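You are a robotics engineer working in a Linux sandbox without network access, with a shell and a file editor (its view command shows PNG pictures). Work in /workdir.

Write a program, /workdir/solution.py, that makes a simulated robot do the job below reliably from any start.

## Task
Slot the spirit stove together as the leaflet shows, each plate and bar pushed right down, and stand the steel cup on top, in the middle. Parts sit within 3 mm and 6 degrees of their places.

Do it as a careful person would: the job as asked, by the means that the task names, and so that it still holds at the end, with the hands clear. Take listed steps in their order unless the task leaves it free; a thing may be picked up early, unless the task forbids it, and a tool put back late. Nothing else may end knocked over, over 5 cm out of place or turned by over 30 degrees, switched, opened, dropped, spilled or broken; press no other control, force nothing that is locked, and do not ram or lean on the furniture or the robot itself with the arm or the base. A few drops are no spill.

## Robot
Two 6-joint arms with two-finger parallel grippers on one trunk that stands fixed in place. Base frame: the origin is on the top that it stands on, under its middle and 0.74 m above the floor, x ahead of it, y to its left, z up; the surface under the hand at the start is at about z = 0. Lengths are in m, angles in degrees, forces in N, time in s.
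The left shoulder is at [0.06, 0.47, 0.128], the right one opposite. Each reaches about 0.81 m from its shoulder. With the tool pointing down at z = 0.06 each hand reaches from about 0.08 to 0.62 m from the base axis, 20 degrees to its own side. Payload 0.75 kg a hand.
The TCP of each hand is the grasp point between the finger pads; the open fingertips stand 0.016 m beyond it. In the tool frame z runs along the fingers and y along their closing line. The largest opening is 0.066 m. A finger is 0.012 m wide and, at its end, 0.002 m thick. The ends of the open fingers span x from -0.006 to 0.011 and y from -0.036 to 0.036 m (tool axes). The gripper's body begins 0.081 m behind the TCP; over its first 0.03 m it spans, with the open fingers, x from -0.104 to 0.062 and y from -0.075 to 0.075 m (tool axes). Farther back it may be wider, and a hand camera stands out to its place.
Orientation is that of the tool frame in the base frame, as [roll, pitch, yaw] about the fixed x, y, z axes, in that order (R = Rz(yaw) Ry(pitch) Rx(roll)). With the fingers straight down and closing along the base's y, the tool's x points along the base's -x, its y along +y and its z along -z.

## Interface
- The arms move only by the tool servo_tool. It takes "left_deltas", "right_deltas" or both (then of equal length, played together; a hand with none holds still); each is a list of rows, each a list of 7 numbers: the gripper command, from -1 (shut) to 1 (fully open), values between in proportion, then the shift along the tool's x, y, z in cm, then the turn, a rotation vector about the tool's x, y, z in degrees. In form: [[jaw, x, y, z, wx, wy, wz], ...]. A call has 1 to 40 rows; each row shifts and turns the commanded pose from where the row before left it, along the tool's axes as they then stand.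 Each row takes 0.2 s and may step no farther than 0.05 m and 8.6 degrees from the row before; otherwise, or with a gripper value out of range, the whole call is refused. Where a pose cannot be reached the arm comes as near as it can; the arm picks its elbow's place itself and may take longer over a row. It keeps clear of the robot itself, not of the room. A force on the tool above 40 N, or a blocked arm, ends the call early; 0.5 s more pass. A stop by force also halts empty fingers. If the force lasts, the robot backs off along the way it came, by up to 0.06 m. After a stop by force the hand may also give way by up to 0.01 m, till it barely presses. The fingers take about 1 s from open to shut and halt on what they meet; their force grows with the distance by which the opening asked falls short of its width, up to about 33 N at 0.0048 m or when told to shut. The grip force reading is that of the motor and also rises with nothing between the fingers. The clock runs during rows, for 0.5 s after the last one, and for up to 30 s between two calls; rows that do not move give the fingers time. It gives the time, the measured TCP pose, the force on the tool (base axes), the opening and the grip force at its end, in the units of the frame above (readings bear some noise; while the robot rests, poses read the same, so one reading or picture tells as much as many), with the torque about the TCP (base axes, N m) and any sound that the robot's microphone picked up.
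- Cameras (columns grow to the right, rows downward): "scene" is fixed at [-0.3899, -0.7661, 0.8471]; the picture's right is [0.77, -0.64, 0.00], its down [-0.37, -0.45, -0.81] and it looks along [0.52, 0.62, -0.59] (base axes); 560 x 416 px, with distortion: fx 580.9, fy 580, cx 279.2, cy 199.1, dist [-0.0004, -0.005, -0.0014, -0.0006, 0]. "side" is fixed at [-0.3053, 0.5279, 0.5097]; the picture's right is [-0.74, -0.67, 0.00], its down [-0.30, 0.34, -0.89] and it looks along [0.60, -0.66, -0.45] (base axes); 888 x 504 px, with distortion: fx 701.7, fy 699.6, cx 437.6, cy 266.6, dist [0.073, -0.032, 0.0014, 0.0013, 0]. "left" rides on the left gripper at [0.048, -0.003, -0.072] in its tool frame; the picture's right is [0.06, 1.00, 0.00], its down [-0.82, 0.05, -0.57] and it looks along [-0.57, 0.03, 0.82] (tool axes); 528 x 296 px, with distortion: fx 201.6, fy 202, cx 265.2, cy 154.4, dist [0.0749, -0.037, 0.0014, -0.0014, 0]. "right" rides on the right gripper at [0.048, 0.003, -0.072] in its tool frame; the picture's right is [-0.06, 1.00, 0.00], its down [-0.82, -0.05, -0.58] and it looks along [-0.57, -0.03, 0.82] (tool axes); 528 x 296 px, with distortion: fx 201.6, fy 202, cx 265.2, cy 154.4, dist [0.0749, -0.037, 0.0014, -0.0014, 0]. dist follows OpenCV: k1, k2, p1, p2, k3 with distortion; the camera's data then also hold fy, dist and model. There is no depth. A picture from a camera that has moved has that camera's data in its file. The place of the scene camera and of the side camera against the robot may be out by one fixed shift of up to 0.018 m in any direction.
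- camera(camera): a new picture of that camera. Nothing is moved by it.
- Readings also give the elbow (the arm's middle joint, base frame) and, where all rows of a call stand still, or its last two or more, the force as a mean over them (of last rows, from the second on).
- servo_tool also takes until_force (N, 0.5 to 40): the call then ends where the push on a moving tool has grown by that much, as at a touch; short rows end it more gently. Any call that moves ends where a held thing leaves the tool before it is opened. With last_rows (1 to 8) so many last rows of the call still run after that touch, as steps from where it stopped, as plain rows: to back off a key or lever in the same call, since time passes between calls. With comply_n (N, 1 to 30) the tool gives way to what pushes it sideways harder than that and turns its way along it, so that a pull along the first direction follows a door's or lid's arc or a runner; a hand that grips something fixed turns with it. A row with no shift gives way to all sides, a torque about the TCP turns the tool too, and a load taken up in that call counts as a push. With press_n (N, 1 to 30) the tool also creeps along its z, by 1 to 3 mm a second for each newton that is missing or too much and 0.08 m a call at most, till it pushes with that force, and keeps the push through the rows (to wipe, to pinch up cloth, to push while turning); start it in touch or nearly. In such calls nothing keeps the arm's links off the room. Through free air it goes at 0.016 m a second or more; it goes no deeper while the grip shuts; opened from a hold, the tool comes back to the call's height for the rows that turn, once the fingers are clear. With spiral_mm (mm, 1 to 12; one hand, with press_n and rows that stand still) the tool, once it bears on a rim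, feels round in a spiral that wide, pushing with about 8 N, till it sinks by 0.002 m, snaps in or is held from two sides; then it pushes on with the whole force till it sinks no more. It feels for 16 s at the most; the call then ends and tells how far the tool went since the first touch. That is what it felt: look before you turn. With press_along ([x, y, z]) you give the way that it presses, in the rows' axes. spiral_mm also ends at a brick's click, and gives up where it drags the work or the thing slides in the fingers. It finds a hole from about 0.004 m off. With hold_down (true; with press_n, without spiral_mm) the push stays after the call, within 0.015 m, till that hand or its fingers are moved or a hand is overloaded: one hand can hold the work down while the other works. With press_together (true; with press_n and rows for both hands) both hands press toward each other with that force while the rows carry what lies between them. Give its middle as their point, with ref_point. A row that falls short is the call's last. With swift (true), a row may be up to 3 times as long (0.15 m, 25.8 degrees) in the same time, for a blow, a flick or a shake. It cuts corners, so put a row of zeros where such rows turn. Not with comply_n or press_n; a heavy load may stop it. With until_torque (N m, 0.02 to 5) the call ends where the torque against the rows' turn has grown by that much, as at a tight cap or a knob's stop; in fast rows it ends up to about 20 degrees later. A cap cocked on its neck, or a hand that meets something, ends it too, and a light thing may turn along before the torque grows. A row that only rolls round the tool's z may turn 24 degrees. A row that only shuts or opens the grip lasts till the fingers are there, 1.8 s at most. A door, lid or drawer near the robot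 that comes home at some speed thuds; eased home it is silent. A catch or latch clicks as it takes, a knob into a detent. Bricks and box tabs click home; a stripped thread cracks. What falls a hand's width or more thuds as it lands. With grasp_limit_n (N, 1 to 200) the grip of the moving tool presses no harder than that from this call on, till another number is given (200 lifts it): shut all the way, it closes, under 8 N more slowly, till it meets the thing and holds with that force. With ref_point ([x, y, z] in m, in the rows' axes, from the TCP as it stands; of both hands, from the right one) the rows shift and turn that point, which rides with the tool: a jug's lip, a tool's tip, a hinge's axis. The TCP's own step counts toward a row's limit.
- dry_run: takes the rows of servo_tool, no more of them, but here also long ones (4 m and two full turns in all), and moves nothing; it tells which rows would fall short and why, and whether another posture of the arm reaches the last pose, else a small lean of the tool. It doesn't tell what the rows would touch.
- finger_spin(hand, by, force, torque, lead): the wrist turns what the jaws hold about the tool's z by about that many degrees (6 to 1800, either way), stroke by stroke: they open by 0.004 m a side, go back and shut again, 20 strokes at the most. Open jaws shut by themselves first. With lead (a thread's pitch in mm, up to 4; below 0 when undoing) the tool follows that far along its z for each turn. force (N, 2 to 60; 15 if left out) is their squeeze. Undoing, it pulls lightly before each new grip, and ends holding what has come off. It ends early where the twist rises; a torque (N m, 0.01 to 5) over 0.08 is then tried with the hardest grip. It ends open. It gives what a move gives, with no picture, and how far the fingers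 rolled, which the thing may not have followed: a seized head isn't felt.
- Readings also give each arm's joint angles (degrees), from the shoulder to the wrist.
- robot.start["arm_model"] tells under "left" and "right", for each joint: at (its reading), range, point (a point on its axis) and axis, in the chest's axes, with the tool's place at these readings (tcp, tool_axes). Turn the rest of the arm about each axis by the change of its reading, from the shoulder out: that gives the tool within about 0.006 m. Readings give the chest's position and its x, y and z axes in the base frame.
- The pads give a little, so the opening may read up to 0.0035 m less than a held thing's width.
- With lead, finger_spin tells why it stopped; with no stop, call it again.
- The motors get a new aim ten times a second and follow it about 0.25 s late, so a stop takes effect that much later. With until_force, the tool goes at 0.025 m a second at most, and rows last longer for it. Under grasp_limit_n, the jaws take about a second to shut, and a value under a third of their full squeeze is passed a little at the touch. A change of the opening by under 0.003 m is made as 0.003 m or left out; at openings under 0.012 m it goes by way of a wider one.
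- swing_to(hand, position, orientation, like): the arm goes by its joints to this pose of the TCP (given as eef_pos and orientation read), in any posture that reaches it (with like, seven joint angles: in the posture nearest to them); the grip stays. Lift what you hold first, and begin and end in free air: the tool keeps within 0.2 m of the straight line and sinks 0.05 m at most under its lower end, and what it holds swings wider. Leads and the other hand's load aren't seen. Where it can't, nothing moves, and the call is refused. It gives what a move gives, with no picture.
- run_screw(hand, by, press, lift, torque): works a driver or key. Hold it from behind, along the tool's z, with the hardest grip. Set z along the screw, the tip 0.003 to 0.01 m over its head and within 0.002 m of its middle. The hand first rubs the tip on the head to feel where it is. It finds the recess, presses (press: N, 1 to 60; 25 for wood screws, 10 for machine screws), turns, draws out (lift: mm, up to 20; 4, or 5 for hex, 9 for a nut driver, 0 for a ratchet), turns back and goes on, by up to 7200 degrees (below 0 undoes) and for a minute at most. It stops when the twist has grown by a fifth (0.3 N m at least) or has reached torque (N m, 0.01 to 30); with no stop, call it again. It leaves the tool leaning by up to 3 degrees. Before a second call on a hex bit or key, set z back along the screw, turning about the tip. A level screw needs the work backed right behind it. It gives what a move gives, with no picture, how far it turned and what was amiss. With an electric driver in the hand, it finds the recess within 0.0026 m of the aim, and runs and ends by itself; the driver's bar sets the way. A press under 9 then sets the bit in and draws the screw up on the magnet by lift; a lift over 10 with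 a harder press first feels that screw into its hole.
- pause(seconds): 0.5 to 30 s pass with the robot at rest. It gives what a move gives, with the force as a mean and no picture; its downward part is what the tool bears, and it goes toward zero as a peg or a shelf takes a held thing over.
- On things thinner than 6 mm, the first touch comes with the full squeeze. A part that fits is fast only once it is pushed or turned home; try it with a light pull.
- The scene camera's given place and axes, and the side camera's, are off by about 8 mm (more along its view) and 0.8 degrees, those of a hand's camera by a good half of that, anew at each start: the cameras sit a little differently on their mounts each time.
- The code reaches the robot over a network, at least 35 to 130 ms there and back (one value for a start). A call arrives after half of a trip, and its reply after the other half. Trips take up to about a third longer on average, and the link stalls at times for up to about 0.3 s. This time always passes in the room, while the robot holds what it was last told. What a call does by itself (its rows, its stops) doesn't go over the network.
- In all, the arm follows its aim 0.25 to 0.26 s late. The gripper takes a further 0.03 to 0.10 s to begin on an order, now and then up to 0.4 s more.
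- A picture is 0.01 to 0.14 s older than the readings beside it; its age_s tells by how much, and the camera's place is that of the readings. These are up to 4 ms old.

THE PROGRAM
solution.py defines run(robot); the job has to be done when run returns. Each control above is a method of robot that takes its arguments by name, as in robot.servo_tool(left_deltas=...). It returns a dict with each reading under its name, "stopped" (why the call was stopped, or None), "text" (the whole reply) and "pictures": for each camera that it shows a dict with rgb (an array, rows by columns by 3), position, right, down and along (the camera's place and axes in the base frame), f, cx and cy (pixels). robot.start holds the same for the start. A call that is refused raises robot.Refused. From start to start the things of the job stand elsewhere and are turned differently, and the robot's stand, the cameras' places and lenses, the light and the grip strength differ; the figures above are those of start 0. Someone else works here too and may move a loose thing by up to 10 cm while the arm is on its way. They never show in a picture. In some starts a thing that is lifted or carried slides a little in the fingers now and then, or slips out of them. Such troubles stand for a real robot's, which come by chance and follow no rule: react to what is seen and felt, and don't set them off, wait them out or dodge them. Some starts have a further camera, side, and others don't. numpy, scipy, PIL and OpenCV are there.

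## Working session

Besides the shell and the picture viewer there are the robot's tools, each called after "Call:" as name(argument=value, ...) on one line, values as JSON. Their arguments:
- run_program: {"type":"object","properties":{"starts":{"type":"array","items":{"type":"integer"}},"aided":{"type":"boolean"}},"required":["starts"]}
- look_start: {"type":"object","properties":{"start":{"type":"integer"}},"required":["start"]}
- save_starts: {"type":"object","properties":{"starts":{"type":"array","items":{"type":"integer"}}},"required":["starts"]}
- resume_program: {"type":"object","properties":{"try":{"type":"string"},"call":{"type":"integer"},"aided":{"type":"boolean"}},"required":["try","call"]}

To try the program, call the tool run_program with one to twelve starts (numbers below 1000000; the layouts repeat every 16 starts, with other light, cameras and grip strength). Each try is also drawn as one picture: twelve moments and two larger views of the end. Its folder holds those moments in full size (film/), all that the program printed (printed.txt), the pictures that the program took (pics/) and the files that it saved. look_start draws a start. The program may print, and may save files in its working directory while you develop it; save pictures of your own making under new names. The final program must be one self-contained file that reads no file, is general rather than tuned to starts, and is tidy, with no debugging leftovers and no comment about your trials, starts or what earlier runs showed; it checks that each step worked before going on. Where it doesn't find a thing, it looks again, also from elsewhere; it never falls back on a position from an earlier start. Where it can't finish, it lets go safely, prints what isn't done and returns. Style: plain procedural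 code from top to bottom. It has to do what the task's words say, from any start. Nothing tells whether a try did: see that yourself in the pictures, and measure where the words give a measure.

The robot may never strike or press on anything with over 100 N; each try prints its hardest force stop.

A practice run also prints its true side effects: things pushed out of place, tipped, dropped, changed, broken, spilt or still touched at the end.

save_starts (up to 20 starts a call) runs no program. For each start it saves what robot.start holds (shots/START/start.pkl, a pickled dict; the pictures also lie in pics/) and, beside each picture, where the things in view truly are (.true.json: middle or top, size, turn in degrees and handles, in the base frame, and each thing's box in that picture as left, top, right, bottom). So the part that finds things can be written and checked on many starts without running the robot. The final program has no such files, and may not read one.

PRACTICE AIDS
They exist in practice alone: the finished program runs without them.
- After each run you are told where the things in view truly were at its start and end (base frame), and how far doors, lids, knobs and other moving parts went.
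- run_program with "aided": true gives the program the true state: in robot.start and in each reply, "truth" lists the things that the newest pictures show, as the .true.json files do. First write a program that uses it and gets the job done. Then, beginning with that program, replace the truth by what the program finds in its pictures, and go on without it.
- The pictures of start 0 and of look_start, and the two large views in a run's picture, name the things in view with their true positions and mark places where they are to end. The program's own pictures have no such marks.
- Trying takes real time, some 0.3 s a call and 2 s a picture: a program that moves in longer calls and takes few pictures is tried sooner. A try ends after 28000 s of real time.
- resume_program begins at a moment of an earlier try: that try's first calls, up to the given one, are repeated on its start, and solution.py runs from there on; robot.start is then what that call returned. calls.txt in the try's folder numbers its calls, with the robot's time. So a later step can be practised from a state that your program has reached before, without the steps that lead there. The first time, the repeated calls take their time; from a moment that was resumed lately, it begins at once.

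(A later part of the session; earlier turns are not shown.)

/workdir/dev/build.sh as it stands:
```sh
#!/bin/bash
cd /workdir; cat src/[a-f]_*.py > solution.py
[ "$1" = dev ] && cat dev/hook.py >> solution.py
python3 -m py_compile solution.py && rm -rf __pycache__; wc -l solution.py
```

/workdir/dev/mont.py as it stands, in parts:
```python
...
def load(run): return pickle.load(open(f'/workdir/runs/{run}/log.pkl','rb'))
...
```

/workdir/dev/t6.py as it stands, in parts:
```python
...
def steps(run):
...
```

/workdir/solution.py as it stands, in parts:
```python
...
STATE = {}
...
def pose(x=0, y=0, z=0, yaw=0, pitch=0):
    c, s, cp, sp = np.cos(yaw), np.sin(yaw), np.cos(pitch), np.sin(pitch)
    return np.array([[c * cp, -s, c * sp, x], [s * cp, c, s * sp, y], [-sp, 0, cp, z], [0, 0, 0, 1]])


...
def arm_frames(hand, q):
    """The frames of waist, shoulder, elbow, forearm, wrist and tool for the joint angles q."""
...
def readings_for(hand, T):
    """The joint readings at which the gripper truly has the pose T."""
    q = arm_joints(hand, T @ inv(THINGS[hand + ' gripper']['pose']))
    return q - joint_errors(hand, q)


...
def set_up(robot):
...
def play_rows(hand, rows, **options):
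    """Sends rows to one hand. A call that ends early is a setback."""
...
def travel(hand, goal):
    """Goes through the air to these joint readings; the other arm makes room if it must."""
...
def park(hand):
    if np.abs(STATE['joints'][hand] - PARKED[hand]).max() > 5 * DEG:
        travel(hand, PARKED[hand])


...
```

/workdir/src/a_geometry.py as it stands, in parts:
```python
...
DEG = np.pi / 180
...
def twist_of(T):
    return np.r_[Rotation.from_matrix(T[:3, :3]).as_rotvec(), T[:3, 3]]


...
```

```bash
cd /workdir/dev && export OMP_NUM_THREADS=1 OPENBLAS_NUM_THREADS=1; cat > t10.py <<'EOF'
from t6 import *
for run in('011_start5','011_start0'):
  start,rec=pickle.load(open('../runs/'+run+'/rec.pkl','rb'))
  for s in steps('../runs/'+run):
    if s['i'] in(49,50,51,52,53,62,63,66,69,73,74,75,94,95,96,97):
        c=twist_of(s['D']);m=twist_of(inv(s['T0'])@s['T1']);k=[1/DEG]*3+[1]*3
        print(s['i'],s['n'],'cmd',c*k,'got',m*k)
  print(rec[50][1]);print({k:v for k,v in rec[50][2].items() if 'left' in k or k=='text'})
EOF
python3 t10.py
```

```text
49 2 cmd [-0.28 -0.51  0.45 -0.49 -0.71  9.75] got [-0.29 -0.29  0.6  -1.81 -0.29  8.12]
50 2 cmd [ 0.37  0.08  0.11  1.86 -0.86  9.57] got [ 0.3  -0.4   0.    0.36 -0.32 10.4 ]
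51 2 cmd [-0.12  0.34  0.03  1.31  0.33 14.07] got [-0.2   0.7   0.09  2.77  0.55 13.34]
52 2 cmd [-0.1  -0.49 -0.15 -1.8   0.51 11.64] got [ 0.1  -0.6   0.01 -1.   -0.04 11.21]
53 1 cmd [0. 0. 0. 0. 0. 0.] got [-0.1   0.1  -0.    0.41  0.32  0.89]
62 2 cmd [ 0.89 -0.46  0.37  2.99 -0.1  14.01] got [ 1.1  -0.4   0.6   3.34 -2.23 13.3 ]
63 1 cmd [-0.43 -0.04 -0.3  -0.25  3.    6.63] got [-0.3  -0.3  -0.3  -0.6   2.3   4.87]
66 1 cmd [-0.05 -0.04  0.2  -0.77 -1.36  3.67] got [-0.    0.1  -0.2  -0.75 -0.11  3.81]
69 1 cmd [-0.14 -0.33  0.44 -0.87 -0.52 -0.91] got [-0.3  -0.1   0.3  -0.45 -0.29  0.31]
73 1 cmd [-0.51 -0.09 -0.05  1.36  1.78  5.91] got [-0.2  -0.6   0.01 -1.18  0.41  2.1 ]
74 1 cmd [-0.11  0.28 -0.14  0.81  0.75  3.46] got [-0.3   0.2  -0.2   0.75  1.07  1.78]
75 1 cmd [ 0.19  0.08  0.07  0.08 -0.32  3.47] got [ 0.   -0.   -0.   -0.21  0.27  2.9 ]
94 1 cmd [-0.05  0.35  0.05  2.09 -0.13  5.91] got [-0.1   0.1  -0.1  -0.31  0.16  1.7 ]
95 1 cmd [ 0.03  0.05  0.32  0.75 -0.11  3.48] got [-0.1   0.1   0.2   0.9  -0.19  3.99]
96 1 cmd [ 0.35 -0.09 -0.25 -0.13  0.36  3.46] got [ 0.1  -0.1   0.   -0.08 -0.5   2.81]
97 1 cmd [ 0.03  0.04 -0.04 -0.05  0.67  3.47] got [0.   0.   0.1  0.42 0.5  0.79]
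{'left_deltas': [[1.0, 0.06340559850208365, 0.014758936506862597, 0.7039245684141562, -0.05488460191196348, 0.16676500773953387, 0.01676239660642845], [1.0, 0.06564536896377149, 0.017460569860071475, 0.7031270791806705, -0.06327535886890552, 0.17738198481085782, 0.016729103417744466]]}
{'text': "time: 78.1\nleft_eef_pos: [0.4497, 0.1812, 0.044]\nleft_orientation: [-179.5, 0.5, 2.0]\nleft_force: [2.2, -1.7, 4.9]\nleft_wrist_torque: [0.13, 0.33, 0.04]\nleft_width: 0.0661\nleft_gripper_force: 0.0\nleft_joint angles: [36.6, 31.6, 0.0, 79.7, -0.1, 69.4, -141.4]\nleft_elbow: [0.2271, 0.346, 0.352]\nright_eef_pos: [0.2701, -0.4353, 0.2897]\nright_orientation: [179.6, 9.1, -169.5]\nright_force: [3.1, 0.3, 1.8]\nright_wrist_torque: [-0.03, -0.07, -0.01]\nright_width: 0.0661\nright_gripper_force: 0.0\nright_joint angles: [8.7, -32.2, 0.0, 108.1, 0.7, 95.0, -1.7]\nright_elbow: [-0.0479, -0.4871, 0.414]\nleft joints allow a turn about the tool's z of: [30.0, -310.0]\nchest position: [-0.0, -0.0001, 0.1278]\nchest axes: [[1.0, 0.0, 0.0], [0.0, 1.0, 0.0], [0.0, 0.0, 1.0]]", 'left_eef_pos': [0.4497, 0.1812, 0.044], 'left_orientation': [-179.5, 0.5, 2.0], 'left_force': [2.2, -1.7, 4.9], 'left_wrist_torque': [0.13, 0.33, 0.04], 'left_width': 0.0661, 'left_gripper_force': 0.0, 'left_joint angles': [36.6, 31.6, 0.0, 79.7, -0.1, 69.4, -141.4], 'left_elbow': [0.2271, 0.346, 0.352], "left joints allow a turn about the tool's z of": [30.0, -310.0]}
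49 2 cmd [-0.12  0.3  -0.87  4.28 -3.18 10.63] got [-0.07  0.56 -0.52  3.26 -3.52 10.39]
50 2 cmd [ 0.02 -0.26 -0.2   3.29  0.22  7.94] got [ 0.03 -0.51  0.04  3.46 -1.3   8.49]
51 2 cmd [ 0.21  0.21  0.07  3.83 -1.68 13.04] got [ 0.07  0.51 -0.04  5.07 -1.36 11.25]
52 2 cmd [ 0.43 -0.31  0.23  1.65 -2.44 11.72] got [ 0.2  -0.4  -0.04  0.79 -1.53 11.95]
53 1 cmd [ 0.06  0.08  0.28  0.81 -0.31 -0.21] got [-0.02 -0.03  0.29  0.12 -0.41  0.44]
63 2 cmd [ 0.44  0.32  0.    4.06 -0.88 11.98] got [ 0.17  0.01 -0.1   4.1   0.8  11.39]
73 1 cmd [ 0.08 -0.44 -0.16  0.08 -1.31 -0.97] got [-0.27 -0.33 -0.62  0.55 -1.3   2.72]
74 1 cmd [ 0.58 -0.1   0.48  1.75 -0.55  3.32] got [ 0.19 -0.13  0.27  1.6  -1.04  2.76]
75 1 cmd [ 0.25  0.01  0.33  0.97 -0.49  3.43] got [ 0.35 -0.06  0.48  0.11  0.11  0.19]
95 1 cmd [-0.39  0.29 -0.06  1.59  0.95  2.71] got [-0.37 -0.01  0.09  0.71  1.09  0.64]
96 1 cmd [ 0.4   0.32 -0.23  1.31 -1.78  3.26] got [ 0.03  0.19  0.12  1.39 -1.41  2.56]
97 1 cmd [ 0.16  0.13 -0.29  0.87  1.15  3.65] got [ 0.38 -0.05 -0.39  0.62 -1.39  2.69]
{'left_deltas': [[1.0, 0.19302619217714892, -0.08172684196455862, 0.6526698674811342, 0.09670868206542624, 0.1071926412856552, 0.04000283875528905], [1.0, 0.18844564421676183, -0.08527256121903407, 0.6515107801210007, 0.11032702902680355, 0.1007728375755187, 0.025608759658111845]]}
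{'text': "time: 79.5\nleft_eef_pos: [0.481, 0.1998, 0.0436]\nleft_orientation: [173.8, 15.9, 143.3]\nleft_force: [-1.6, 1.3, 4.2]\nleft_wrist_torque: [0.09, 0.09, 0.01]\nleft_width: 0.066\nleft_gripper_force: 0.0\nleft_joint angles: [35.0, 24.8, 0.0, 93.2, -7.9, 46.3, 3.8]\nleft_elbow: [0.207, 0.367, 0.375]\nright_eef_pos: [0.2665, -0.4336, 0.2923]\nright_orientation: [179.6, 9.6, -170.4]\nright_force: [2.7, 1.6, 0.1]\nright_wrist_torque: [0.05, -0.01, -0.04]\nright_width: 0.066\nright_gripper_force: 0.1\nright_joint angles: [9.7, -33.0, 0.0, 108.1, 0.4, 95.3, 0.1]\nright_elbow: [-0.052, -0.4892, 0.4121]\nleft joints allow a turn about the tool's z of: [180.0, -170.0]\nchest position: [-0.0, 0.0001, 0.1278]\nchest axes: [[1.0, 0.0, 0.0], [0.0, 1.0, 0.0], [0.0, 0.0, 1.0]]", 'left_eef_pos': [0.481, 0.1998, 0.0436], 'left_orientation': [173.8, 15.9, 143.3], 'left_force': [-1.6, 1.3, 4.2], 'left_wrist_torque': [0.09, 0.09, 0.01], 'left_width': 0.066, 'left_gripper_force': 0.0, 'left_joint angles': [35.0, 24.8, 0.0, 93.2, -7.9, 46.3, 3.8], 'left_elbow': [0.207, 0.367, 0.375], "left joints allow a turn about the tool's z of": [180.0, -170.0]}
```

```bash
cd /workdir/dev && export OMP_NUM_THREADS=1 OPENBLAS_NUM_THREADS=1; cat > t11.py <<'EOF'
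from t6 import *
L=pickle.load(open('../runs/008_start5/log.pkl','rb'))
for l in L[1:32]:
    e=Rotation.from_matrix(l['cmd'][1]).as_euler('xyz',degrees=True)%360
    m=np.array(l['r']['left_orientation'])%360
    print(l['tag'],e,m,(m-e+180)%360-180,np.array(l['cmd'][0])*1000,(np.array(l['r']['left_eef_pos'])-l['cmd'][0])*1000)
EOF
python3 t11.py; cat base0.py | sed -n 1,42p
```

```text
arrive [180.   0. 180.] [180.7   0.6 180.2] [0.7 0.6 0.2] [300. 100. 150.] [2.4 0.5 8.5]
pause [180.   0. 180.] [180.7   0.6 180.2] [0.7 0.6 0.2] [300. 100. 150.] [1.8 0.3 7.1]
pause [180.   0. 180.] [180.7   0.6 180.2] [0.7 0.6 0.2] [300. 100. 150.] [1.7 0.3 6.8]
pause [180.   0. 180.] [180.6   0.6 180.2] [0.6 0.6 0.2] [300. 100. 150.] [1.4 0.2 6.3]
pause [180.   0. 180.] [180.6   0.6 180.2] [0.6 0.6 0.2] [300. 100. 150.] [1.3 0.2 6. ]
stair [179.63 359.18 180.43] [180.3 359.9 180.3] [ 0.67  0.72 -0.13] [296.39 100.29 147.84] [3.11 0.41 6.96]
stair [179.25 358.37 180.87] [180.1 359.2 180.8] [ 0.85  0.83 -0.07] [292.77 100.61 145.72] [ 3.33 -0.01  6.88]
stair [178.85 357.56 181.31] [179.8 358.5 181.2] [ 0.95  0.94 -0.11] [289.15 100.94 143.66] [ 2.95 -0.74  7.04]
stair [178.43 356.77 181.76] [179.  357.4 181.7] [ 0.57  0.63 -0.06] [285.53 101.3  141.64] [ 2.77 -0.4   6.06]
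stair [178.   355.98 182.21] [178.8 356.9 182.2] [ 0.8   0.92 -0.01] [281.9  101.68 139.68] [ 3.   -0.88  6.92]
stair [177.56 355.2  182.67] [178.3 355.9 182.7] [0.74 0.7  0.03] [278.27 102.08 137.76] [ 3.23 -0.48  7.24]
stair [177.09 354.42 183.14] [178.  355.2 183.2] [0.91 0.78 0.06] [274.64 102.49 135.89] [ 2.66 -0.59  6.51]
stair [176.62 353.66 183.61] [177.8 354.6 183.6] [ 1.18  0.94 -0.01] [271.02 102.93 134.07] [ 2.98 -0.83  7.03]
stair [176.12 352.9  184.09] [177.1 353.6 183.8] [ 0.98  0.7  -0.29] [267.39 103.39 132.3 ] [ 3.01 -0.99  6.2 ]
stair [175.62 352.15 184.57] [176.5 352.8 184.4] [ 0.88  0.65 -0.17] [263.77 103.87 130.58] [ 1.53 -1.37  6.32]
stair [176.12 352.9  184.09] [176.5 352.8 184. ] [ 0.38 -0.1  -0.09] [267.39 103.39 132.3 ] [-1.19 -0.39  3.6 ]
stair [176.62 353.66 183.61] [176.8 353.8 183.4] [ 0.18  0.14 -0.21] [271.02 102.93 134.07] [-0.82 -0.73  1.43]
stair [177.09 354.42 183.14] [176.8 354.1 183.4] [-0.29 -0.32  0.26] [274.64 102.49 135.89] [-1.84  0.91 -0.39]
stair [177.56 355.2  182.67] [177.2 354.8 182.8] [-0.36 -0.4   0.13] [278.27 102.08 137.76] [-1.87  1.02 -2.46]
stair [178.   355.98 182.21] [177.4 355.4 182.3] [-0.6  -0.58  0.09] [281.9  101.68 139.68] [-2.4   1.62 -4.48]
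stair [178.43 356.77 181.76] [177.6 356.2 181.8] [-0.83 -0.57  0.04] [285.53 101.3  141.64] [-1.83  1.7  -5.54]
stair [178.85 357.56 181.31] [177.9 356.9 181.2] [-0.95 -0.66 -0.11] [289.15 100.94 143.66] [-2.15  1.46 -7.36]
stair [179.25 358.37 180.87] [178.  357.4 181.2] [-1.25 -0.97  0.33] [292.77 100.61 145.72] [-3.27  2.09 -8.02]
stair [179.63 359.18 180.43] [178.6 358.4 180.6] [-1.03 -0.78  0.17] [296.39 100.29 147.84] [-2.09  0.81 -8.64]
stair [180.   0. 180.] [178.8 359.  180.1] [-1.2 -1.   0.1] [300. 100. 150.] [-2.4  1.  -8.7]
stair [180.35   0.83 179.57] [179.    0.  179.6] [-1.35 -0.83  0.03] [303.61  99.73 152.21] [ -2.51   0.47 -10.61]
stair [180.69   1.66 179.15] [179.3   0.7 179.1] [-1.39 -0.96 -0.05] [307.21  99.48 154.47] [ -2.01   0.52 -11.77]
stair [181.01   2.5  178.73] [179.5   1.3 178.7] [-1.51 -1.2  -0.03] [310.8   99.26 156.78] [ -1.7    0.94 -12.28]
stair [181.32   3.34 178.32] [179.9   2.1 178.2] [-1.42 -1.24 -0.12] [314.39  99.06 159.14] [ -1.89   0.54 -13.14]
stair [181.61   4.19 177.91] [180.1   2.8 177.7] [-1.51 -1.39 -0.21] [317.97  98.88 161.55] [ -2.07   0.42 -12.65]
stair [181.89   5.05 177.5 ] [180.4   3.8 177.3] [-1.49 -1.25 -0.2 ] [321.53  98.73 164.  ] [ -2.13  -0.33 -14.  ]
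import numpy as np, pickle, time
from scipy.spatial.transform import Rotation as Rot
np.set_printoptions(precision=4, suppress=True, linewidth=150)
LOG=[]
S={}
def pose(r,h):
    return np.array(r[h+'_eef_pos'],float), Rot.from_euler('xyz',r[h+'_orientation'],degrees=True).as_matrix()
def down(yaw,pitch=0,roll=0):
    # yaw 0: tool x along -x ; pitch>0 swings the fingers toward tool -x (forward)
    return Rot.from_euler('z',yaw,degrees=True).as_matrix()@np.diag([-1.,1,-1])@Rot.from_euler('yx',[-pitch,roll],degrees=True).as_matrix()
def rows_to(p0,R0,p1,R1,jaw,step=0.03,ang=7):
    rv=Rot.from_matrix(R0.T@R1).as_rotvec()
    n=max(1,int(np.ceil(max(np.linalg.norm(p1-p0)/step,np.degrees(np.linalg.norm(rv))/ang))))
    rows=[];R=R0
    for i in range(n):
        rows.append([jaw]+list(100*R.T@(p1-p0)/n)+list(np.degrees(rv)/n))
        R=R@Rot.from_rotvec(rv/n).as_matrix()
    return [[float(x) for x in r] for r in rows]
def init(robot):
    S['robot']=robot;S['r']=robot.start
    for h in('left','right'):
        S[h]=pose(robot.start,h);S[h+'jaw']=1.0
def strip(r):
    return {k:v for k,v in r.items() if k!='pictures'}
def servo(h,rows,**kw):
    r=S['robot'].servo_tool(**{h+'_deltas':rows},**kw);S['r']=r
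    return r
def go(h,p,R,jaw=None,step=0.03,ang=7,**kw):
    if jaw is not None:S[h+'jaw']=jaw
    p=np.array(p,float)
    rows=rows_to(*S[h],p,R,S[h+'jaw'],step,ang)
    for i in range(0,len(rows),40): r=servo(h,rows[i:i+40],**kw)
    S[h]=(p,R)
    pm,Rm=pose(r,h)
    print('go',h,p,'err mm',1000*(pm-p),'rot',np.degrees(Rot.from_matrix(Rm@R.T).as_rotvec()).round(1),'F',r[h+'_force'],'w',r[h+'_width'],r['stopped'],'t',r['time'],'pics',list(r.get('pictures',{})))
    return r
def snap(c,tag=''):
    r=S['robot'].camera(camera=c)
    LOG.append(dict(tag=tag,cam=c,pic=r['pictures'][c],r=strip(r),last=strip(S['r'])))
    return r
def save():
    pickle.dump(LOG,open('log.pkl','wb'))
```

```bash
cd /workdir && cat > dev/x2.py <<'EOF'
def _run(robot):
    set_up(robot)
    STATE.update(handle=np.zeros(120), extent=np.array([445, 330, 300]))
    park('right');out=[]
    travel('left',readings_for('left',pose(300,250,300,pitch=180*DEG)))
    for row in ([0,0,0,0,0,0.1],[0,0,0,0,0.1,0],[0,0,0.2,0,0.001,0],[0,0,0.2,0,0,0],[0,0.02,0,0,0,0],[0,0,0,0,0,1.03]):
        play_rows('left',[np.array(row)*10]*2)
        L=[]
        for k in range(26):
            play_rows('left',[row]);L.append((arm_frames('left',STATE['joints']['left'])[-1],STATE['joints']['left']))
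        out.append((row,L))
    _pk.dump(out,open('x2.pkl','wb'))
EOF
dev/build.sh dev; cat dev/x2.py >> solution.py
```

```text
1372 solution.py
```

Call:
run_program(starts=[5], aided=true)

```text
start 5: the program ran to its end; ended at 128 s after 164 calls; force stops 0; side effects: none; picture: runs/013_start5/film.png
truly, at the start (base frame, m): stove pan middle [0.202, 0.011, 0.011], turned -83.0 degrees; side plate middle [0.239, 0.225, 0.05], turned 9.0 degrees; side plate middle [0.28, -0.262, 0.05], turned 1.0 degrees; door plate middle [0.279, -0.212, 0.05], turned 1.0 degrees; vent plate middle [0.231, 0.275, 0.05], turned 9.0 degrees; long pot bar middle [0.247, 0.176, 0.025], turned 9.0 degrees; short pot bar middle [0.278, -0.162, 0.025], turned 1.0 degrees; spirit burner middle [0.451, 0.179, 0.019], turned 166.0 degrees; flame ring middle [0.368, 0.072, 0.008], turned -159.0 degrees; steel cup middle [0.424, -0.179, 0.035], turned 65.0 degrees; plate rest middle [0.279, -0.212, 0.011], turned -89.0 degrees; plate rest middle [0.239, 0.225, 0.011], turned -81.0 degrees; stove leaflet middle [0.656, 0.093, 0.133], turned -90.0 degrees; penlight cell middle [0.265, -0.48, 0.012], turned -90.0 degrees; green flashlight middle [0.38, -0.535, 0.073], turned -81.0 degrees; penlight cell middle [0.265, -0.52, 0.012], turned -90.0 degrees
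truly, at the end (base frame, m): stove pan middle [0.202, 0.011, 0.011], turned -83.0 degrees; side plate middle [0.239, 0.225, 0.05], turned 9.0 degrees; side plate middle [0.28, -0.262, 0.05], turned 1.0 degrees; door plate middle [0.279, -0.212, 0.05], turned 1.0 degrees; vent plate middle [0.231, 0.275, 0.05], turned 9.0 degrees; long pot bar middle [0.247, 0.176, 0.025], turned 9.0 degrees; short pot bar middle [0.278, -0.162, 0.025], turned 1.0 degrees; spirit burner middle [0.451, 0.179, 0.019], turned 166.0 degrees; flame ring middle [0.368, 0.072, 0.008], turned -159.0 degrees; steel cup middle [0.424, -0.179, 0.035], turned 65.0 degrees; plate rest middle [0.239, 0.225, 0.011], turned -81.0 degrees; green flashlight middle [0.38, -0.535, 0.073], turned -81.0 degrees; penlight cell middle [0.265, -0.48, 0.012], turned -90.0 degrees; penlight cell middle [0.265, -0.52, 0.012], turned -90.0 degrees; d cell middle [0.265, -0.569, 0.022], turned -90.0 degrees; battery rest middle [0.265, -0.56, 0.004], turned -90.0 degrees
```

```bash
cd /workdir/dev && export OMP_NUM_THREADS=1 OPENBLAS_NUM_THREADS=1; cat > t9.py <<'EOF'
from t6 import *
np.set_printoptions(precision=1)
for row,L in pickle.load(open(glob.glob('../runs/013*/x2.pkl')[0],'rb')):
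    X=np.array([twist_of(inv(L[0][0])@T)*([1/DEG]*3+[1]*3) for T,q in L])
    print(row);print(X.T)
EOF
python3 t9.py
```

```text
[0, 0, 0, 0, 0, 0.1]
[[ 0.  -0.  -0.  -0.   0.1  0.1 -0.   0.1  0.1  0.1  0.1  0.1  0.1  0.1  0.1  0.1  0.1  0.1  0.1  0.1  0.2  0.2  0.2  0.2  0.2  0.2]
 [-0.  -0.  -0.  -0.  -0.  -0.   0.1 -0.  -0.  -0.  -0.  -0.  -0.  -0.  -0.  -0.  -0.  -0.  -0.  -0.  -0.  -0.  -0.  -0.  -0.  -0. ]
 [-0.   0.4  0.4  0.4  0.4  0.7  0.9  0.8  0.8  0.9  1.1  1.3  1.3  1.3  1.8  1.8  1.8  1.8  2.   2.1  2.1  2.1  2.3  2.3  2.3  2.7]
 [-0.   0.6  0.6  0.7  0.7  1.3  1.5  1.5  1.5  1.6  1.6  1.7  1.7  1.6  1.6  1.6  1.7  1.7  1.8  1.8  1.9  1.9  2.   1.8  1.8  1.8]
 [ 0.   1.   1.   1.1  1.2  1.9  2.3  2.3  2.3  2.3  2.4  2.6  2.6  2.7  2.9  2.9  2.9  3.   3.   3.   3.   3.1  3.1  3.   3.   3. ]
 [ 0.  -0.8 -0.8 -0.8 -0.8 -1.5 -1.6 -1.7 -1.8 -1.9 -1.9 -1.9 -2.  -2.1 -2.1 -2.2 -2.2 -2.3 -2.4 -2.4 -2.4 -2.4 -2.4 -2.6 -2.7 -2.7]]
[0, 0, 0, 0, 0.1, 0]
[[-0.  -0.2 -0.2 -0.2 -0.   0.   0.   0.   0.1  0.1  0.   0.   0.   0.   0.   0.   0.   0.3  0.3  0.3 -0.1 -0.1 -0.1  0.2  0.2  0.2]
 [-0.   0.2  0.2  0.2  0.6  0.6  0.5  0.5  0.5  0.5  1.1  1.2  1.2  1.2  1.2  1.2  1.2  1.4  1.5  1.5  2.   2.   2.   2.3  2.3  2.3]
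 [-0.  -0.  -0.  -0.  -0.  -0.  -0.  -0.  -0.  -0.  -0.1 -0.1 -0.1 -0.1 -0.1 -0.1 -0.1 -0.1 -0.1 -0.1  0.2  0.2  0.2  0.2  0.2  0.2]
 [-0.   0.6  0.7  0.6  1.2  0.8  0.7  0.7  0.7  0.6  0.5  0.4  0.4  0.3  0.3  0.2  0.2  0.2  0.2  0.5  0.4  0.4  0.3  0.7  0.6  0.6]
 [ 0.   0.4  0.4  0.3  0.7  1.1  1.1  1.2  1.2  1.2  0.8  0.9  0.8  0.8  0.8  0.6  0.6  0.5  0.5  0.6  0.7  0.7  0.6  0.7  0.7  0.6]
 [ 0.  -0.4 -0.5 -0.6 -1.4 -1.5 -1.6 -1.8 -1.9 -2.  -2.1 -2.2 -2.3 -2.3 -2.3 -2.2 -2.2 -2.3 -2.3 -2.4 -1.7 -1.8 -1.9 -2.1 -2.2 -2.2]]
[0, 0, 0.2, 0, 0.001, 0]
[[-0.  -0.   0.  -0.1  0.   0.   0.   0.   0.   0.   0.   0.   0.   0.   0.   0.1  0.   0.   0.   0.1  0.   0.1  0.   0.1  0.1  0.1]
 [ 0.   0.  -0.   0.1  0.   0.   0.   0.1  0.1  0.   0.   0.   0.   0.  -0.1 -0.1  0.   0.   0.  -0.1  0.  -0.1 -0.1 -0.1 -0.1 -0.2]
 [ 0.   0.   0.  -0.1 -0.1 -0.1 -0.1 -0.1 -0.1 -0.1 -0.1 -0.1 -0.1 -0.1 -0.1 -0.1 -0.1 -0.1 -0.1 -0.1 -0.1 -0.1 -0.1 -0.1 -0.1 -0.1]
 [ 0.  -0.2 -0.2  0.1 -0.6 -0.5 -0.5 -0.4 -0.2 -0.7 -0.3 -0.7 -0.5 -0.8 -0.8 -0.8 -0.9 -0.7 -0.5 -0.9 -0.7 -1.  -0.5 -1.  -0.7 -0.6]
 [ 0.  -0.   0.1  0.3  0.1  0.4  0.3  0.7  1.   0.7  1.2  0.9  1.   0.8  1.1  1.1  1.   1.3  1.2  0.8  1.1  0.9  1.3  0.9  1.4  1.3]
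 [ 0.   2.6  4.4  6.3  8.   9.3 11.8 13.8 16.4 18.1 20.7 21.7 23.6 25.4 28.  29.9 32.4 34.2 36.  37.5 40.8 41.  44.  44.9 47.8 48.6]]
[0, 0, 0.2, 0, 0, 0]
[[ 0.   0.2  0.3  0.4  0.3  0.4  0.4  0.4  0.5  0.6  0.6  0.6  0.6  0.6  0.6  0.6  0.6  0.6  0.6  0.6  0.6  0.6  0.6  0.6  0.6  0.6]
 [-0.  -0.2 -0.5 -0.5 -0.5 -0.6 -0.6 -0.6 -0.7 -0.8 -0.8 -0.8 -0.9 -0.9 -0.9 -0.9 -0.9 -0.9 -0.9 -0.9 -1.  -1.  -0.9 -0.9 -0.9 -0.9]
 [ 0.   0.1  0.1  0.1  0.1  0.1  0.1  0.1  0.1  0.1  0.2  0.2  0.2  0.2  0.2  0.1  0.1  0.1  0.1  0.1  0.1  0.1  0.   0.   0.   0. ]
 [-0.  -0.3 -1.3 -1.  -0.7 -0.8 -0.5 -0.5 -0.8 -0.9 -0.   0.2 -0.5 -0.7 -0.5 -0.8 -0.7 -1.1 -0.6 -1.  -1.5 -1.2 -0.9 -1.4 -1.5 -2.2]
 [ 0.  -0.7 -1.3 -1.  -0.9 -1.2 -0.8 -0.5 -1.  -1.  -1.  -1.  -1.4 -1.6 -1.2 -1.3 -0.9 -1.2 -0.7 -1.  -1.1 -0.9 -0.5 -0.8 -0.8 -0.9]
 [ 0.   0.4  1.   3.   4.7  5.6  7.8  9.9 11.  12.7 14.4 16.9 17.8 19.9 22.1 24.  26.1 27.9 30.3 32.1 33.8 35.7 38.1 40.1 41.9 44.1]]
[0, 0.02, 0, 0, 0, 0]
[[-0.   0.1  0.1  0.1 -0.  -0.   0.   0.  -0.  -0.   0.   0.  -0.  -0.  -0.  -0.  -0.  -0.  -0.  -0.  -0.  -0.  -0.  -0.  -0.1 -0.1]
 [ 0.  -0.1 -0.  -0.   0.   0.  -0.   0.   0.   0.   0.1  0.1  0.1  0.1  0.1  0.1  0.1  0.1  0.1  0.2  0.2  0.2  0.2  0.2  0.2  0.3]
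 [ 0.   0.1  0.   0.   0.   0.1 -0.   0.   0.1  0.1 -0.  -0.   0.1  0.1  0.1  0.1  0.1  0.1  0.1  0.1  0.1  0.1  0.1  0.1  0.1  0.1]
 [-0.  -0.3 -0.3 -0.2 -0.2 -0.3 -0.3 -0.3 -0.5 -0.4 -0.3 -0.2 -0.2 -0.1 -0.3 -0.2 -0.3 -0.9 -0.8 -0.9 -0.6 -0.5 -0.6 -0.6 -0.3 -0.2]
 [-0.   0.3  0.4  0.5  0.5  0.8  0.9  1.   1.2  1.3  1.4  1.5  1.7  1.8  2.   2.1  2.3  2.6  2.7  3.1  3.3  3.4  3.6  3.8  3.8  4.3]
 [ 0.   0.1  0.2  0.3  0.4  0.6  0.7  0.7  0.8  0.9  1.   1.1  1.1  0.8  0.9  0.9  0.9  1.3  1.4  1.6  1.7  1.8  1.8  1.8  1.9  2.3]]
[0, 0, 0, 0, 0, 1.03]
[[-0.   0.   0.  -0.  -0.   0.   0.1 -0.   0.   0.1  0.1  0.   0.   0.1  0.   0.1  0.1  0.   0.1  0.   0.1  0.1  0.1  0.1  0.   0.1]
 [ 0.   0.   0.1  0.   0.1  0.1  0.   0.1  0.1  0.1  0.1  0.1  0.1  0.1  0.1  0.1  0.1  0.1  0.1  0.1  0.   0.1  0.1  0.   0.1  0.1]
 [ 0.   1.2  2.3  3.1  4.5  5.4  6.3  7.3  8.3  9.3 10.3 11.6 12.5 13.4 14.4 15.5 16.6 17.5 18.8 19.6 20.7 21.7 22.7 24.  24.9 25.8]
 [-0.   0.   0.1  0.1  0.1  0.2  0.2  0.2  0.2  0.2  0.2  0.2  0.2  0.3  0.3  0.4  0.4  0.4  0.4  0.4  0.4  0.4  0.4  0.4  0.4  0.4]
 [-0.  -0.   0.   0.   0.3  0.4  0.4  0.4  0.4  0.4  0.3  0.3  0.3  0.4  0.4  0.5  0.5  0.5  0.5  0.5  0.5  0.5  0.5  0.4  0.4  0.4]
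 [ 0.  -0.   0.   0.   0.   0.   0.  -0.1 -0.1 -0.2 -0.3 -0.3 -0.3 -0.3 -0.3 -0.3 -0.3 -0.4 -0.4 -0.5 -0.6 -0.6 -0.6 -0.6 -0.7 -0.7]]
```

```bash
cd /workdir && wc -l src/*.py dev/*.py && cat dev/build.sh && cat src/a_geometry.py
```

```text
   204 src/a_geometry.py
   170 src/b_belief.py
   300 src/c_vision.py
   222 src/d_motion.py
   121 src/e_plan.py
   295 src/f_job.py
    42 dev/base0.py
    16 dev/base1.py
    32 dev/e1.py
    29 dev/e2.py
    54 dev/e3.py
    44 dev/e4.py
    37 dev/e5.py
    35 dev/e6.py
     8 dev/f1.py
    56 dev/f2.py
    83 dev/fit1.py
    10 dev/g1.py
    15 dev/g2.py
    12 dev/g3.py
    21 dev/geo.py
    66 dev/gfit.py
    60 dev/hook.py
    39 dev/k1.py
    12 dev/k2.py
    12 dev/k3.py
    15 dev/k4.py
    26 dev/kin.py
    13 dev/m1.py
     8 dev/m2.py
    16 dev/mont.py
    26 dev/r1.py
    29 dev/r2.py
    20 dev/r3.py
    56 dev/replay.py
   149 dev/shapes.py
    24 dev/t1.py
     8 dev/t10.py
     6 dev/t11.py
    30 dev/t2.py
    10 dev/t3.py
    22 dev/t4.py
    20 dev/t5.py
    32 dev/t6.py
    19 dev/t7.py
    19 dev/t8.py
     5 dev/t9.py
    20 dev/x1.py
    12 dev/x2.py
  2580 total
#!/bin/bash
cd /workdir; cat src/[a-f]_*.py > solution.py
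[ "$1" = dev ] && cat dev/hook.py >> solution.py
python3 -m py_compile solution.py && rm -rf __pycache__; wc -l solution.py
"""Slots the spirit stove together and stands the cup on it.

The hand cameras find the things by colour and measure them by fitting edge models. A Kalman
filter joins these measurements into the places of the things and the errors of the two arms.
One hand carries each part while the other watches it go in. Lengths are in mm, angles in
radians, and poses are 4 x 4 matrices.
"""
import cv2
import numpy as np
from numpy.linalg import inv, norm
from scipy.spatial.transform import Rotation

DEG = np.pi / 180
HANDS = ('left', 'right')
OTHER = {'left': 'right', 'right': 'left'}
ARMS = {}
THINGS = {}
STATE = {}


# ---------------------------------------------------------------- poses

def pose(x=0, y=0, z=0, yaw=0, pitch=0):
    c, s, cp, sp = np.cos(yaw), np.sin(yaw), np.cos(pitch), np.sin(pitch)
    return np.array([[c * cp, -s, c * sp, x], [s * cp, c, s * sp, y], [-sp, 0, cp, z], [0, 0, 0, 1]])


def displaced(twist):
    """The pose for a rotation vector followed by a shift, six numbers in all."""
    T = pose(*twist[3:])
    T[:3, :3] = Rotation.from_rotvec(twist[:3]).as_matrix()
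    return T


def twist_of(T):
    return np.r_[Rotation.from_matrix(T[:3, :3]).as_rotvec(), T[:3, 3]]


def adjoint(T):
    """Turns a small twist in the frame T into one in the frame that T is given in."""
    A = np.zeros((6, 6))
    A[:3, :3] = A[3:, 3:] = T[:3, :3]
    A[3:, :3] = np.cross(T[:3, 3], T[:3, :3].T).T
    return A


def moved(T, points):
    return points @ T[:3, :3].T + T[:3, 3]


def spread(turn, shift):
    """Covariance of a twist from its deviations in degrees and mm."""
    return np.diag(np.r_[np.ones(3) * turn * DEG, np.ones(3) * shift] ** 2)


# ---------------------------------------------------------------- shapes

def grid(xs, ys, zs):
    return np.stack(np.meshgrid(xs, ys, zs), -1).reshape(-1, 3).astype(float)


def around(radius, z, count=40):
    a = np.arange(count) * 2 * np.pi / count
    return np.c_[radius * np.cos(a), radius * np.sin(a), np.full(count, z)]


def loop(points):
    return list(np.stack([points, np.roll(points, -1, 0)], 1))


def circles(*sizes):
    return [edge for radius, z in sizes for edge in loop(around(radius, z))]


def rectangle(x, y):
    return [(-x, -y), (x, -y), (x, y), (-x, y)]


def prism(outline, axis, low, high):
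    a, b = (np.insert(np.array(outline, float), axis, end, 1) for end in (low, high))
    return loop(a) + loop(b) + list(np.stack([a, b], 1))


def make_shape(size, edges, boxes=(), tubes=(), marks=(), turns=2, grey=None):
    """A model: half length, half width and height; edges; solid boxes and tubes (inner and outer radius,
    foot, top); colour marks (colour, weight, points); in how many turns it looks alike; its grey part."""
    return dict(size=np.array(size, float), edges=np.array(edges, float), tubes=tubes, marks=marks, turns=turns,
                boxes=np.sort(np.array(boxes, float).reshape(-1, 2, 3), 1), grey=grey)


def channels(places, half, foot, top):
    """Edges and boxes of the pairs of chamfered rails that a plate stands between."""
    edges, boxes = [], []
    for y in places:
        for s in (-1, 1):
            section = [(1.8, foot), (1.8, top - 2), (3.8, top), (6.9, top), (6.9, foot)]
            edges += prism([(y + s * a, z) for a, z in section], 0, -half, half)
            boxes += [[(-half, y + s * a, foot), (half, y + s * 6.9, z)] for a, z in section[1:3]]
    return edges, boxes


def pan_shape():
    edges, boxes = channels((-60, 60), 30, 6, 22)
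    top = make_shape((0, 0, 0), [], boxes + [[(-71.15, -81.65, 13.7), (71.15, 81.65, 14.3)]])
    edges += prism(rectangle(71, 81.5), 2, 3.8, 14)
    edges += circles((32.8, 6), (32.8, 13), (30.8, 13), (28.7, 11), (28.7, 6))
    for inset, z in ((3, 14), (5, 12), (5, 6)):
        edges += loop(np.insert(rectangle(71 - inset, 81.5 - inset), 2, z, 1))
        for s in (-1, 1):
            boxes += [[(s * 71, -81.5, 4), (s * (71 - inset), 81.5, z)], [(-71, s * 81.5, 4), (71, s * (81.5 - inset), z)]]
    boxes += [[(-71, -81.5, 3.8), (71, 81.5, 6)]]
    along = np.linspace(-1, 1, 5)
    inside = np.r_[grid(along * 65, (-76, 76), 10), grid((-65, 65), along * 76, 10), grid((-40, 40), (-40, 0, 40), 10)]
    outside = np.r_[grid(along * 65, (-90, 90), 10), grid((-80, 80), along * 76, 10)]
    return make_shape((71, 81.5, 16), edges, boxes, [(30.8, 32.8, 5, 13), (28.7, 32.8, 5, 11)],
                      [('dark', 1, inside), ('dark', -1, outside)], grey=top)


def rack_shape():
    edges, boxes = channels((-50, 0, 50), 54.8, 12, 21)
    return make_shape((55, 70, 21), edges + prism(rectangle(54.8, 69.8), 2, 0, 12), boxes + [[(-55, -70, 0), (55, 70, 12)]])


def plate_shape(half, height, colour, top, bottom, holes=()):
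    """A plate 3 mm thick with chamfered cuts (middle, half width, depth) in its top and bottom."""
    def side(cuts):
        points = [(-half, 0)]
        for x, w, d in cuts:
            points += [(x - w - 2, 0), (x - w, 2), (x - w, d), (x + w, d), (x + w, 2), (x + w + 2, 0)]
        return points + [(half, 0)]

    outline = side(bottom) + [(x, height - z) for x, z in side(top)[::-1]]
    edges = prism(outline, 1, -1.5, 1.5)
    edges += [e for x, z in holes for y in (-1.5, 1.5) for e in loop(around(4, y, 10)[:, [0, 2, 1]] + (x, 0, z))]
    xs = sorted({round(x, 2) for x, z in outline})
    boxes = []
        low, high = (np.interp((a + b) / 2, *zip(*side(cuts))) for cuts in (bottom, top))
        boxes.append([(max(a - 0.2, -half), -1.5, low), (min(b + 0.2, half), 1.5, height - high)])
    xs, zs = np.linspace(5 - half, half - 5, 8), (height - 2, height * 0.6)
    if colour == 'grey':
        marks = [(colour, 0.5, grid(xs, 0, height))]
    else:
        marks = [(colour, 1, grid(xs, 0, zs)), (colour, -0.5, grid((-half - 7, half + 7), 0, zs))]
    return make_shape((half, 1.5, height), edges, boxes, marks=marks)


def make_shapes():
    notch, cross = [(0, 2, 7)], [(0, 2, 13.7)]
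    side = plate_shape(65, 76, 'green', [(-50, 2, 38.7), *notch, (50, 2, 38.7)], [],
                       [(x, z) for x in (-28, -14, 14, 28) for z in (32, 56)])
    return {
        'pan': pan_shape(), 'first rack': rack_shape(), 'second rack': rack_shape(),
        'first side plate': side, 'second side plate': side,
        'vent plate': plate_shape(75, 76, 'grey', notch, [(-60, 2, 38.5), (60, 2, 38.5)],
                                  [(x, z) for x in range(-36, 37, 18) for z in (22, 40)]),
        'door plate': plate_shape(75, 76, 'grey', notch, [(-60, 2, 38.5), (0, 28, 42), (60, 2, 38.5)]),
        'long bar': plate_shape(72, 26, 'red', cross, [(-60, 2, 7), (60, 2, 7)]),
        'short bar': plate_shape(62, 26, 'dark', [], [(-50, 2, 7), *cross, (50, 2, 7)]),
        'burner': make_shape((28, 28, 38), circles((28, 0), (28, 27.8), (26, 30), (21, 30), (21, 37), (19.8, 38), (14, 38)),
                             tubes=[(0, 28, 0, 27.8), (0, 21, 30, 37), (0, 26, 27.8, 30), (0, 19.8, 37, 38)], turns=24,
                             marks=[('gold', 1, np.r_[around(22, 30, 10), around(10, 30, 4)]), ('gold', -1, around(42, 20, 12))]),
        'flame ring': make_shape((25.5, 25.5, 16), circles((25.5, 0), (25.5, 16), (22, 16), (22, 0)),
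                                 tubes=[(22, 25.5, 0, 16)], turns=24,
                                 marks=[('grey', 1.5, around(23.7, 16, 24)), ('grey', -0.8, around(15, 16, 10)),
                                        ('grey', -0.8, around(33, 16, 16))]),
        'cup': make_shape((32, 32, 70), circles((32, 0), (32, 70), (30.5, 70), (30.5, 3)),
                          tubes=[(30.5, 32, 0, 70), (0, 32, 0, 3)], turns=24,
                          marks=[('grey', 1, np.r_[around(28, 70, 16), around(12, 70, 4)]), ('grey', -1, around(38, 70, 16))]),
    }


def finger_edges(width):
    """The outline of the two fingertips that the hand's own camera sees, in the tool frame."""
    one = np.array([[(13.2, 9.7, -5.2), (9, 0.8, 15.6)], [(7, 0.03, 15.6), (-1, -0.1, 15.2)],
                    [(-1, -0.1, 15.2), (-10.4, 2.4, -11.2)]]) + (0, width / 2, 0)
    return np.r_[one, one * (1, -1, 1)]


def hand_shape(width):
    """Rough boxes round a gripper, for what it hides from the other hand's camera."""
    boxes = [[(-66, -78, -135), (64, 78, -78)], [(-106, -35, -150), (40, 35, -78)], [(-40, -40, -230), (40, 40, -130)]]
    for s in (-1, 1):
        for half, thick, z in ((9, 7, 17), (13, 13, 4), (18, 24, -12), (25, 40, -30)):
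            boxes.append([(3 - half, s * (width / 2 - 1), -80), (3 + half, s * (width / 2 + thick), z)])
    return make_shape((0, 0, 0), [], boxes)


def hidden(shape, points, eye):
    """Which of the points the solid hides from the eye, all in the solid's frame."""
    d = eye - points
    d = np.where(np.abs(d) < 1e-6, 1e-6, d)
    a = (shape['boxes'][None, :, 0] + 0.15 - points[:, None]) / d[:, None]
    b = (shape['boxes'][None, :, 1] - 0.15 - points[:, None]) / d[:, None]
    out = (np.maximum(np.minimum(a, b).max(2), 0) < np.minimum(np.maximum(a, b).min(2), 1)).any(1)
    for inner, outer, foot, top in shape['tubes']:
        a, b = (foot + 0.15 - points[:, 2]) / d[:, 2], (top - 0.15 - points[:, 2]) / d[:, 2]
        a, b = np.maximum(np.minimum(a, b), 0), np.minimum(np.maximum(a, b), 1)
        nearest = np.clip(-(points[:, :2] * d[:, :2]).sum(1) / (d[:, :2] ** 2).sum(1), a, b)
        at_a, at_b, least = (norm(points[:, :2] + t[:, None] * d[:, :2], axis=1) for t in (a, b, nearest))
        out |= (a < b) & (least < outer - 0.25) & (np.maximum(at_a, at_b) > inner + 0.15)
    return out
```

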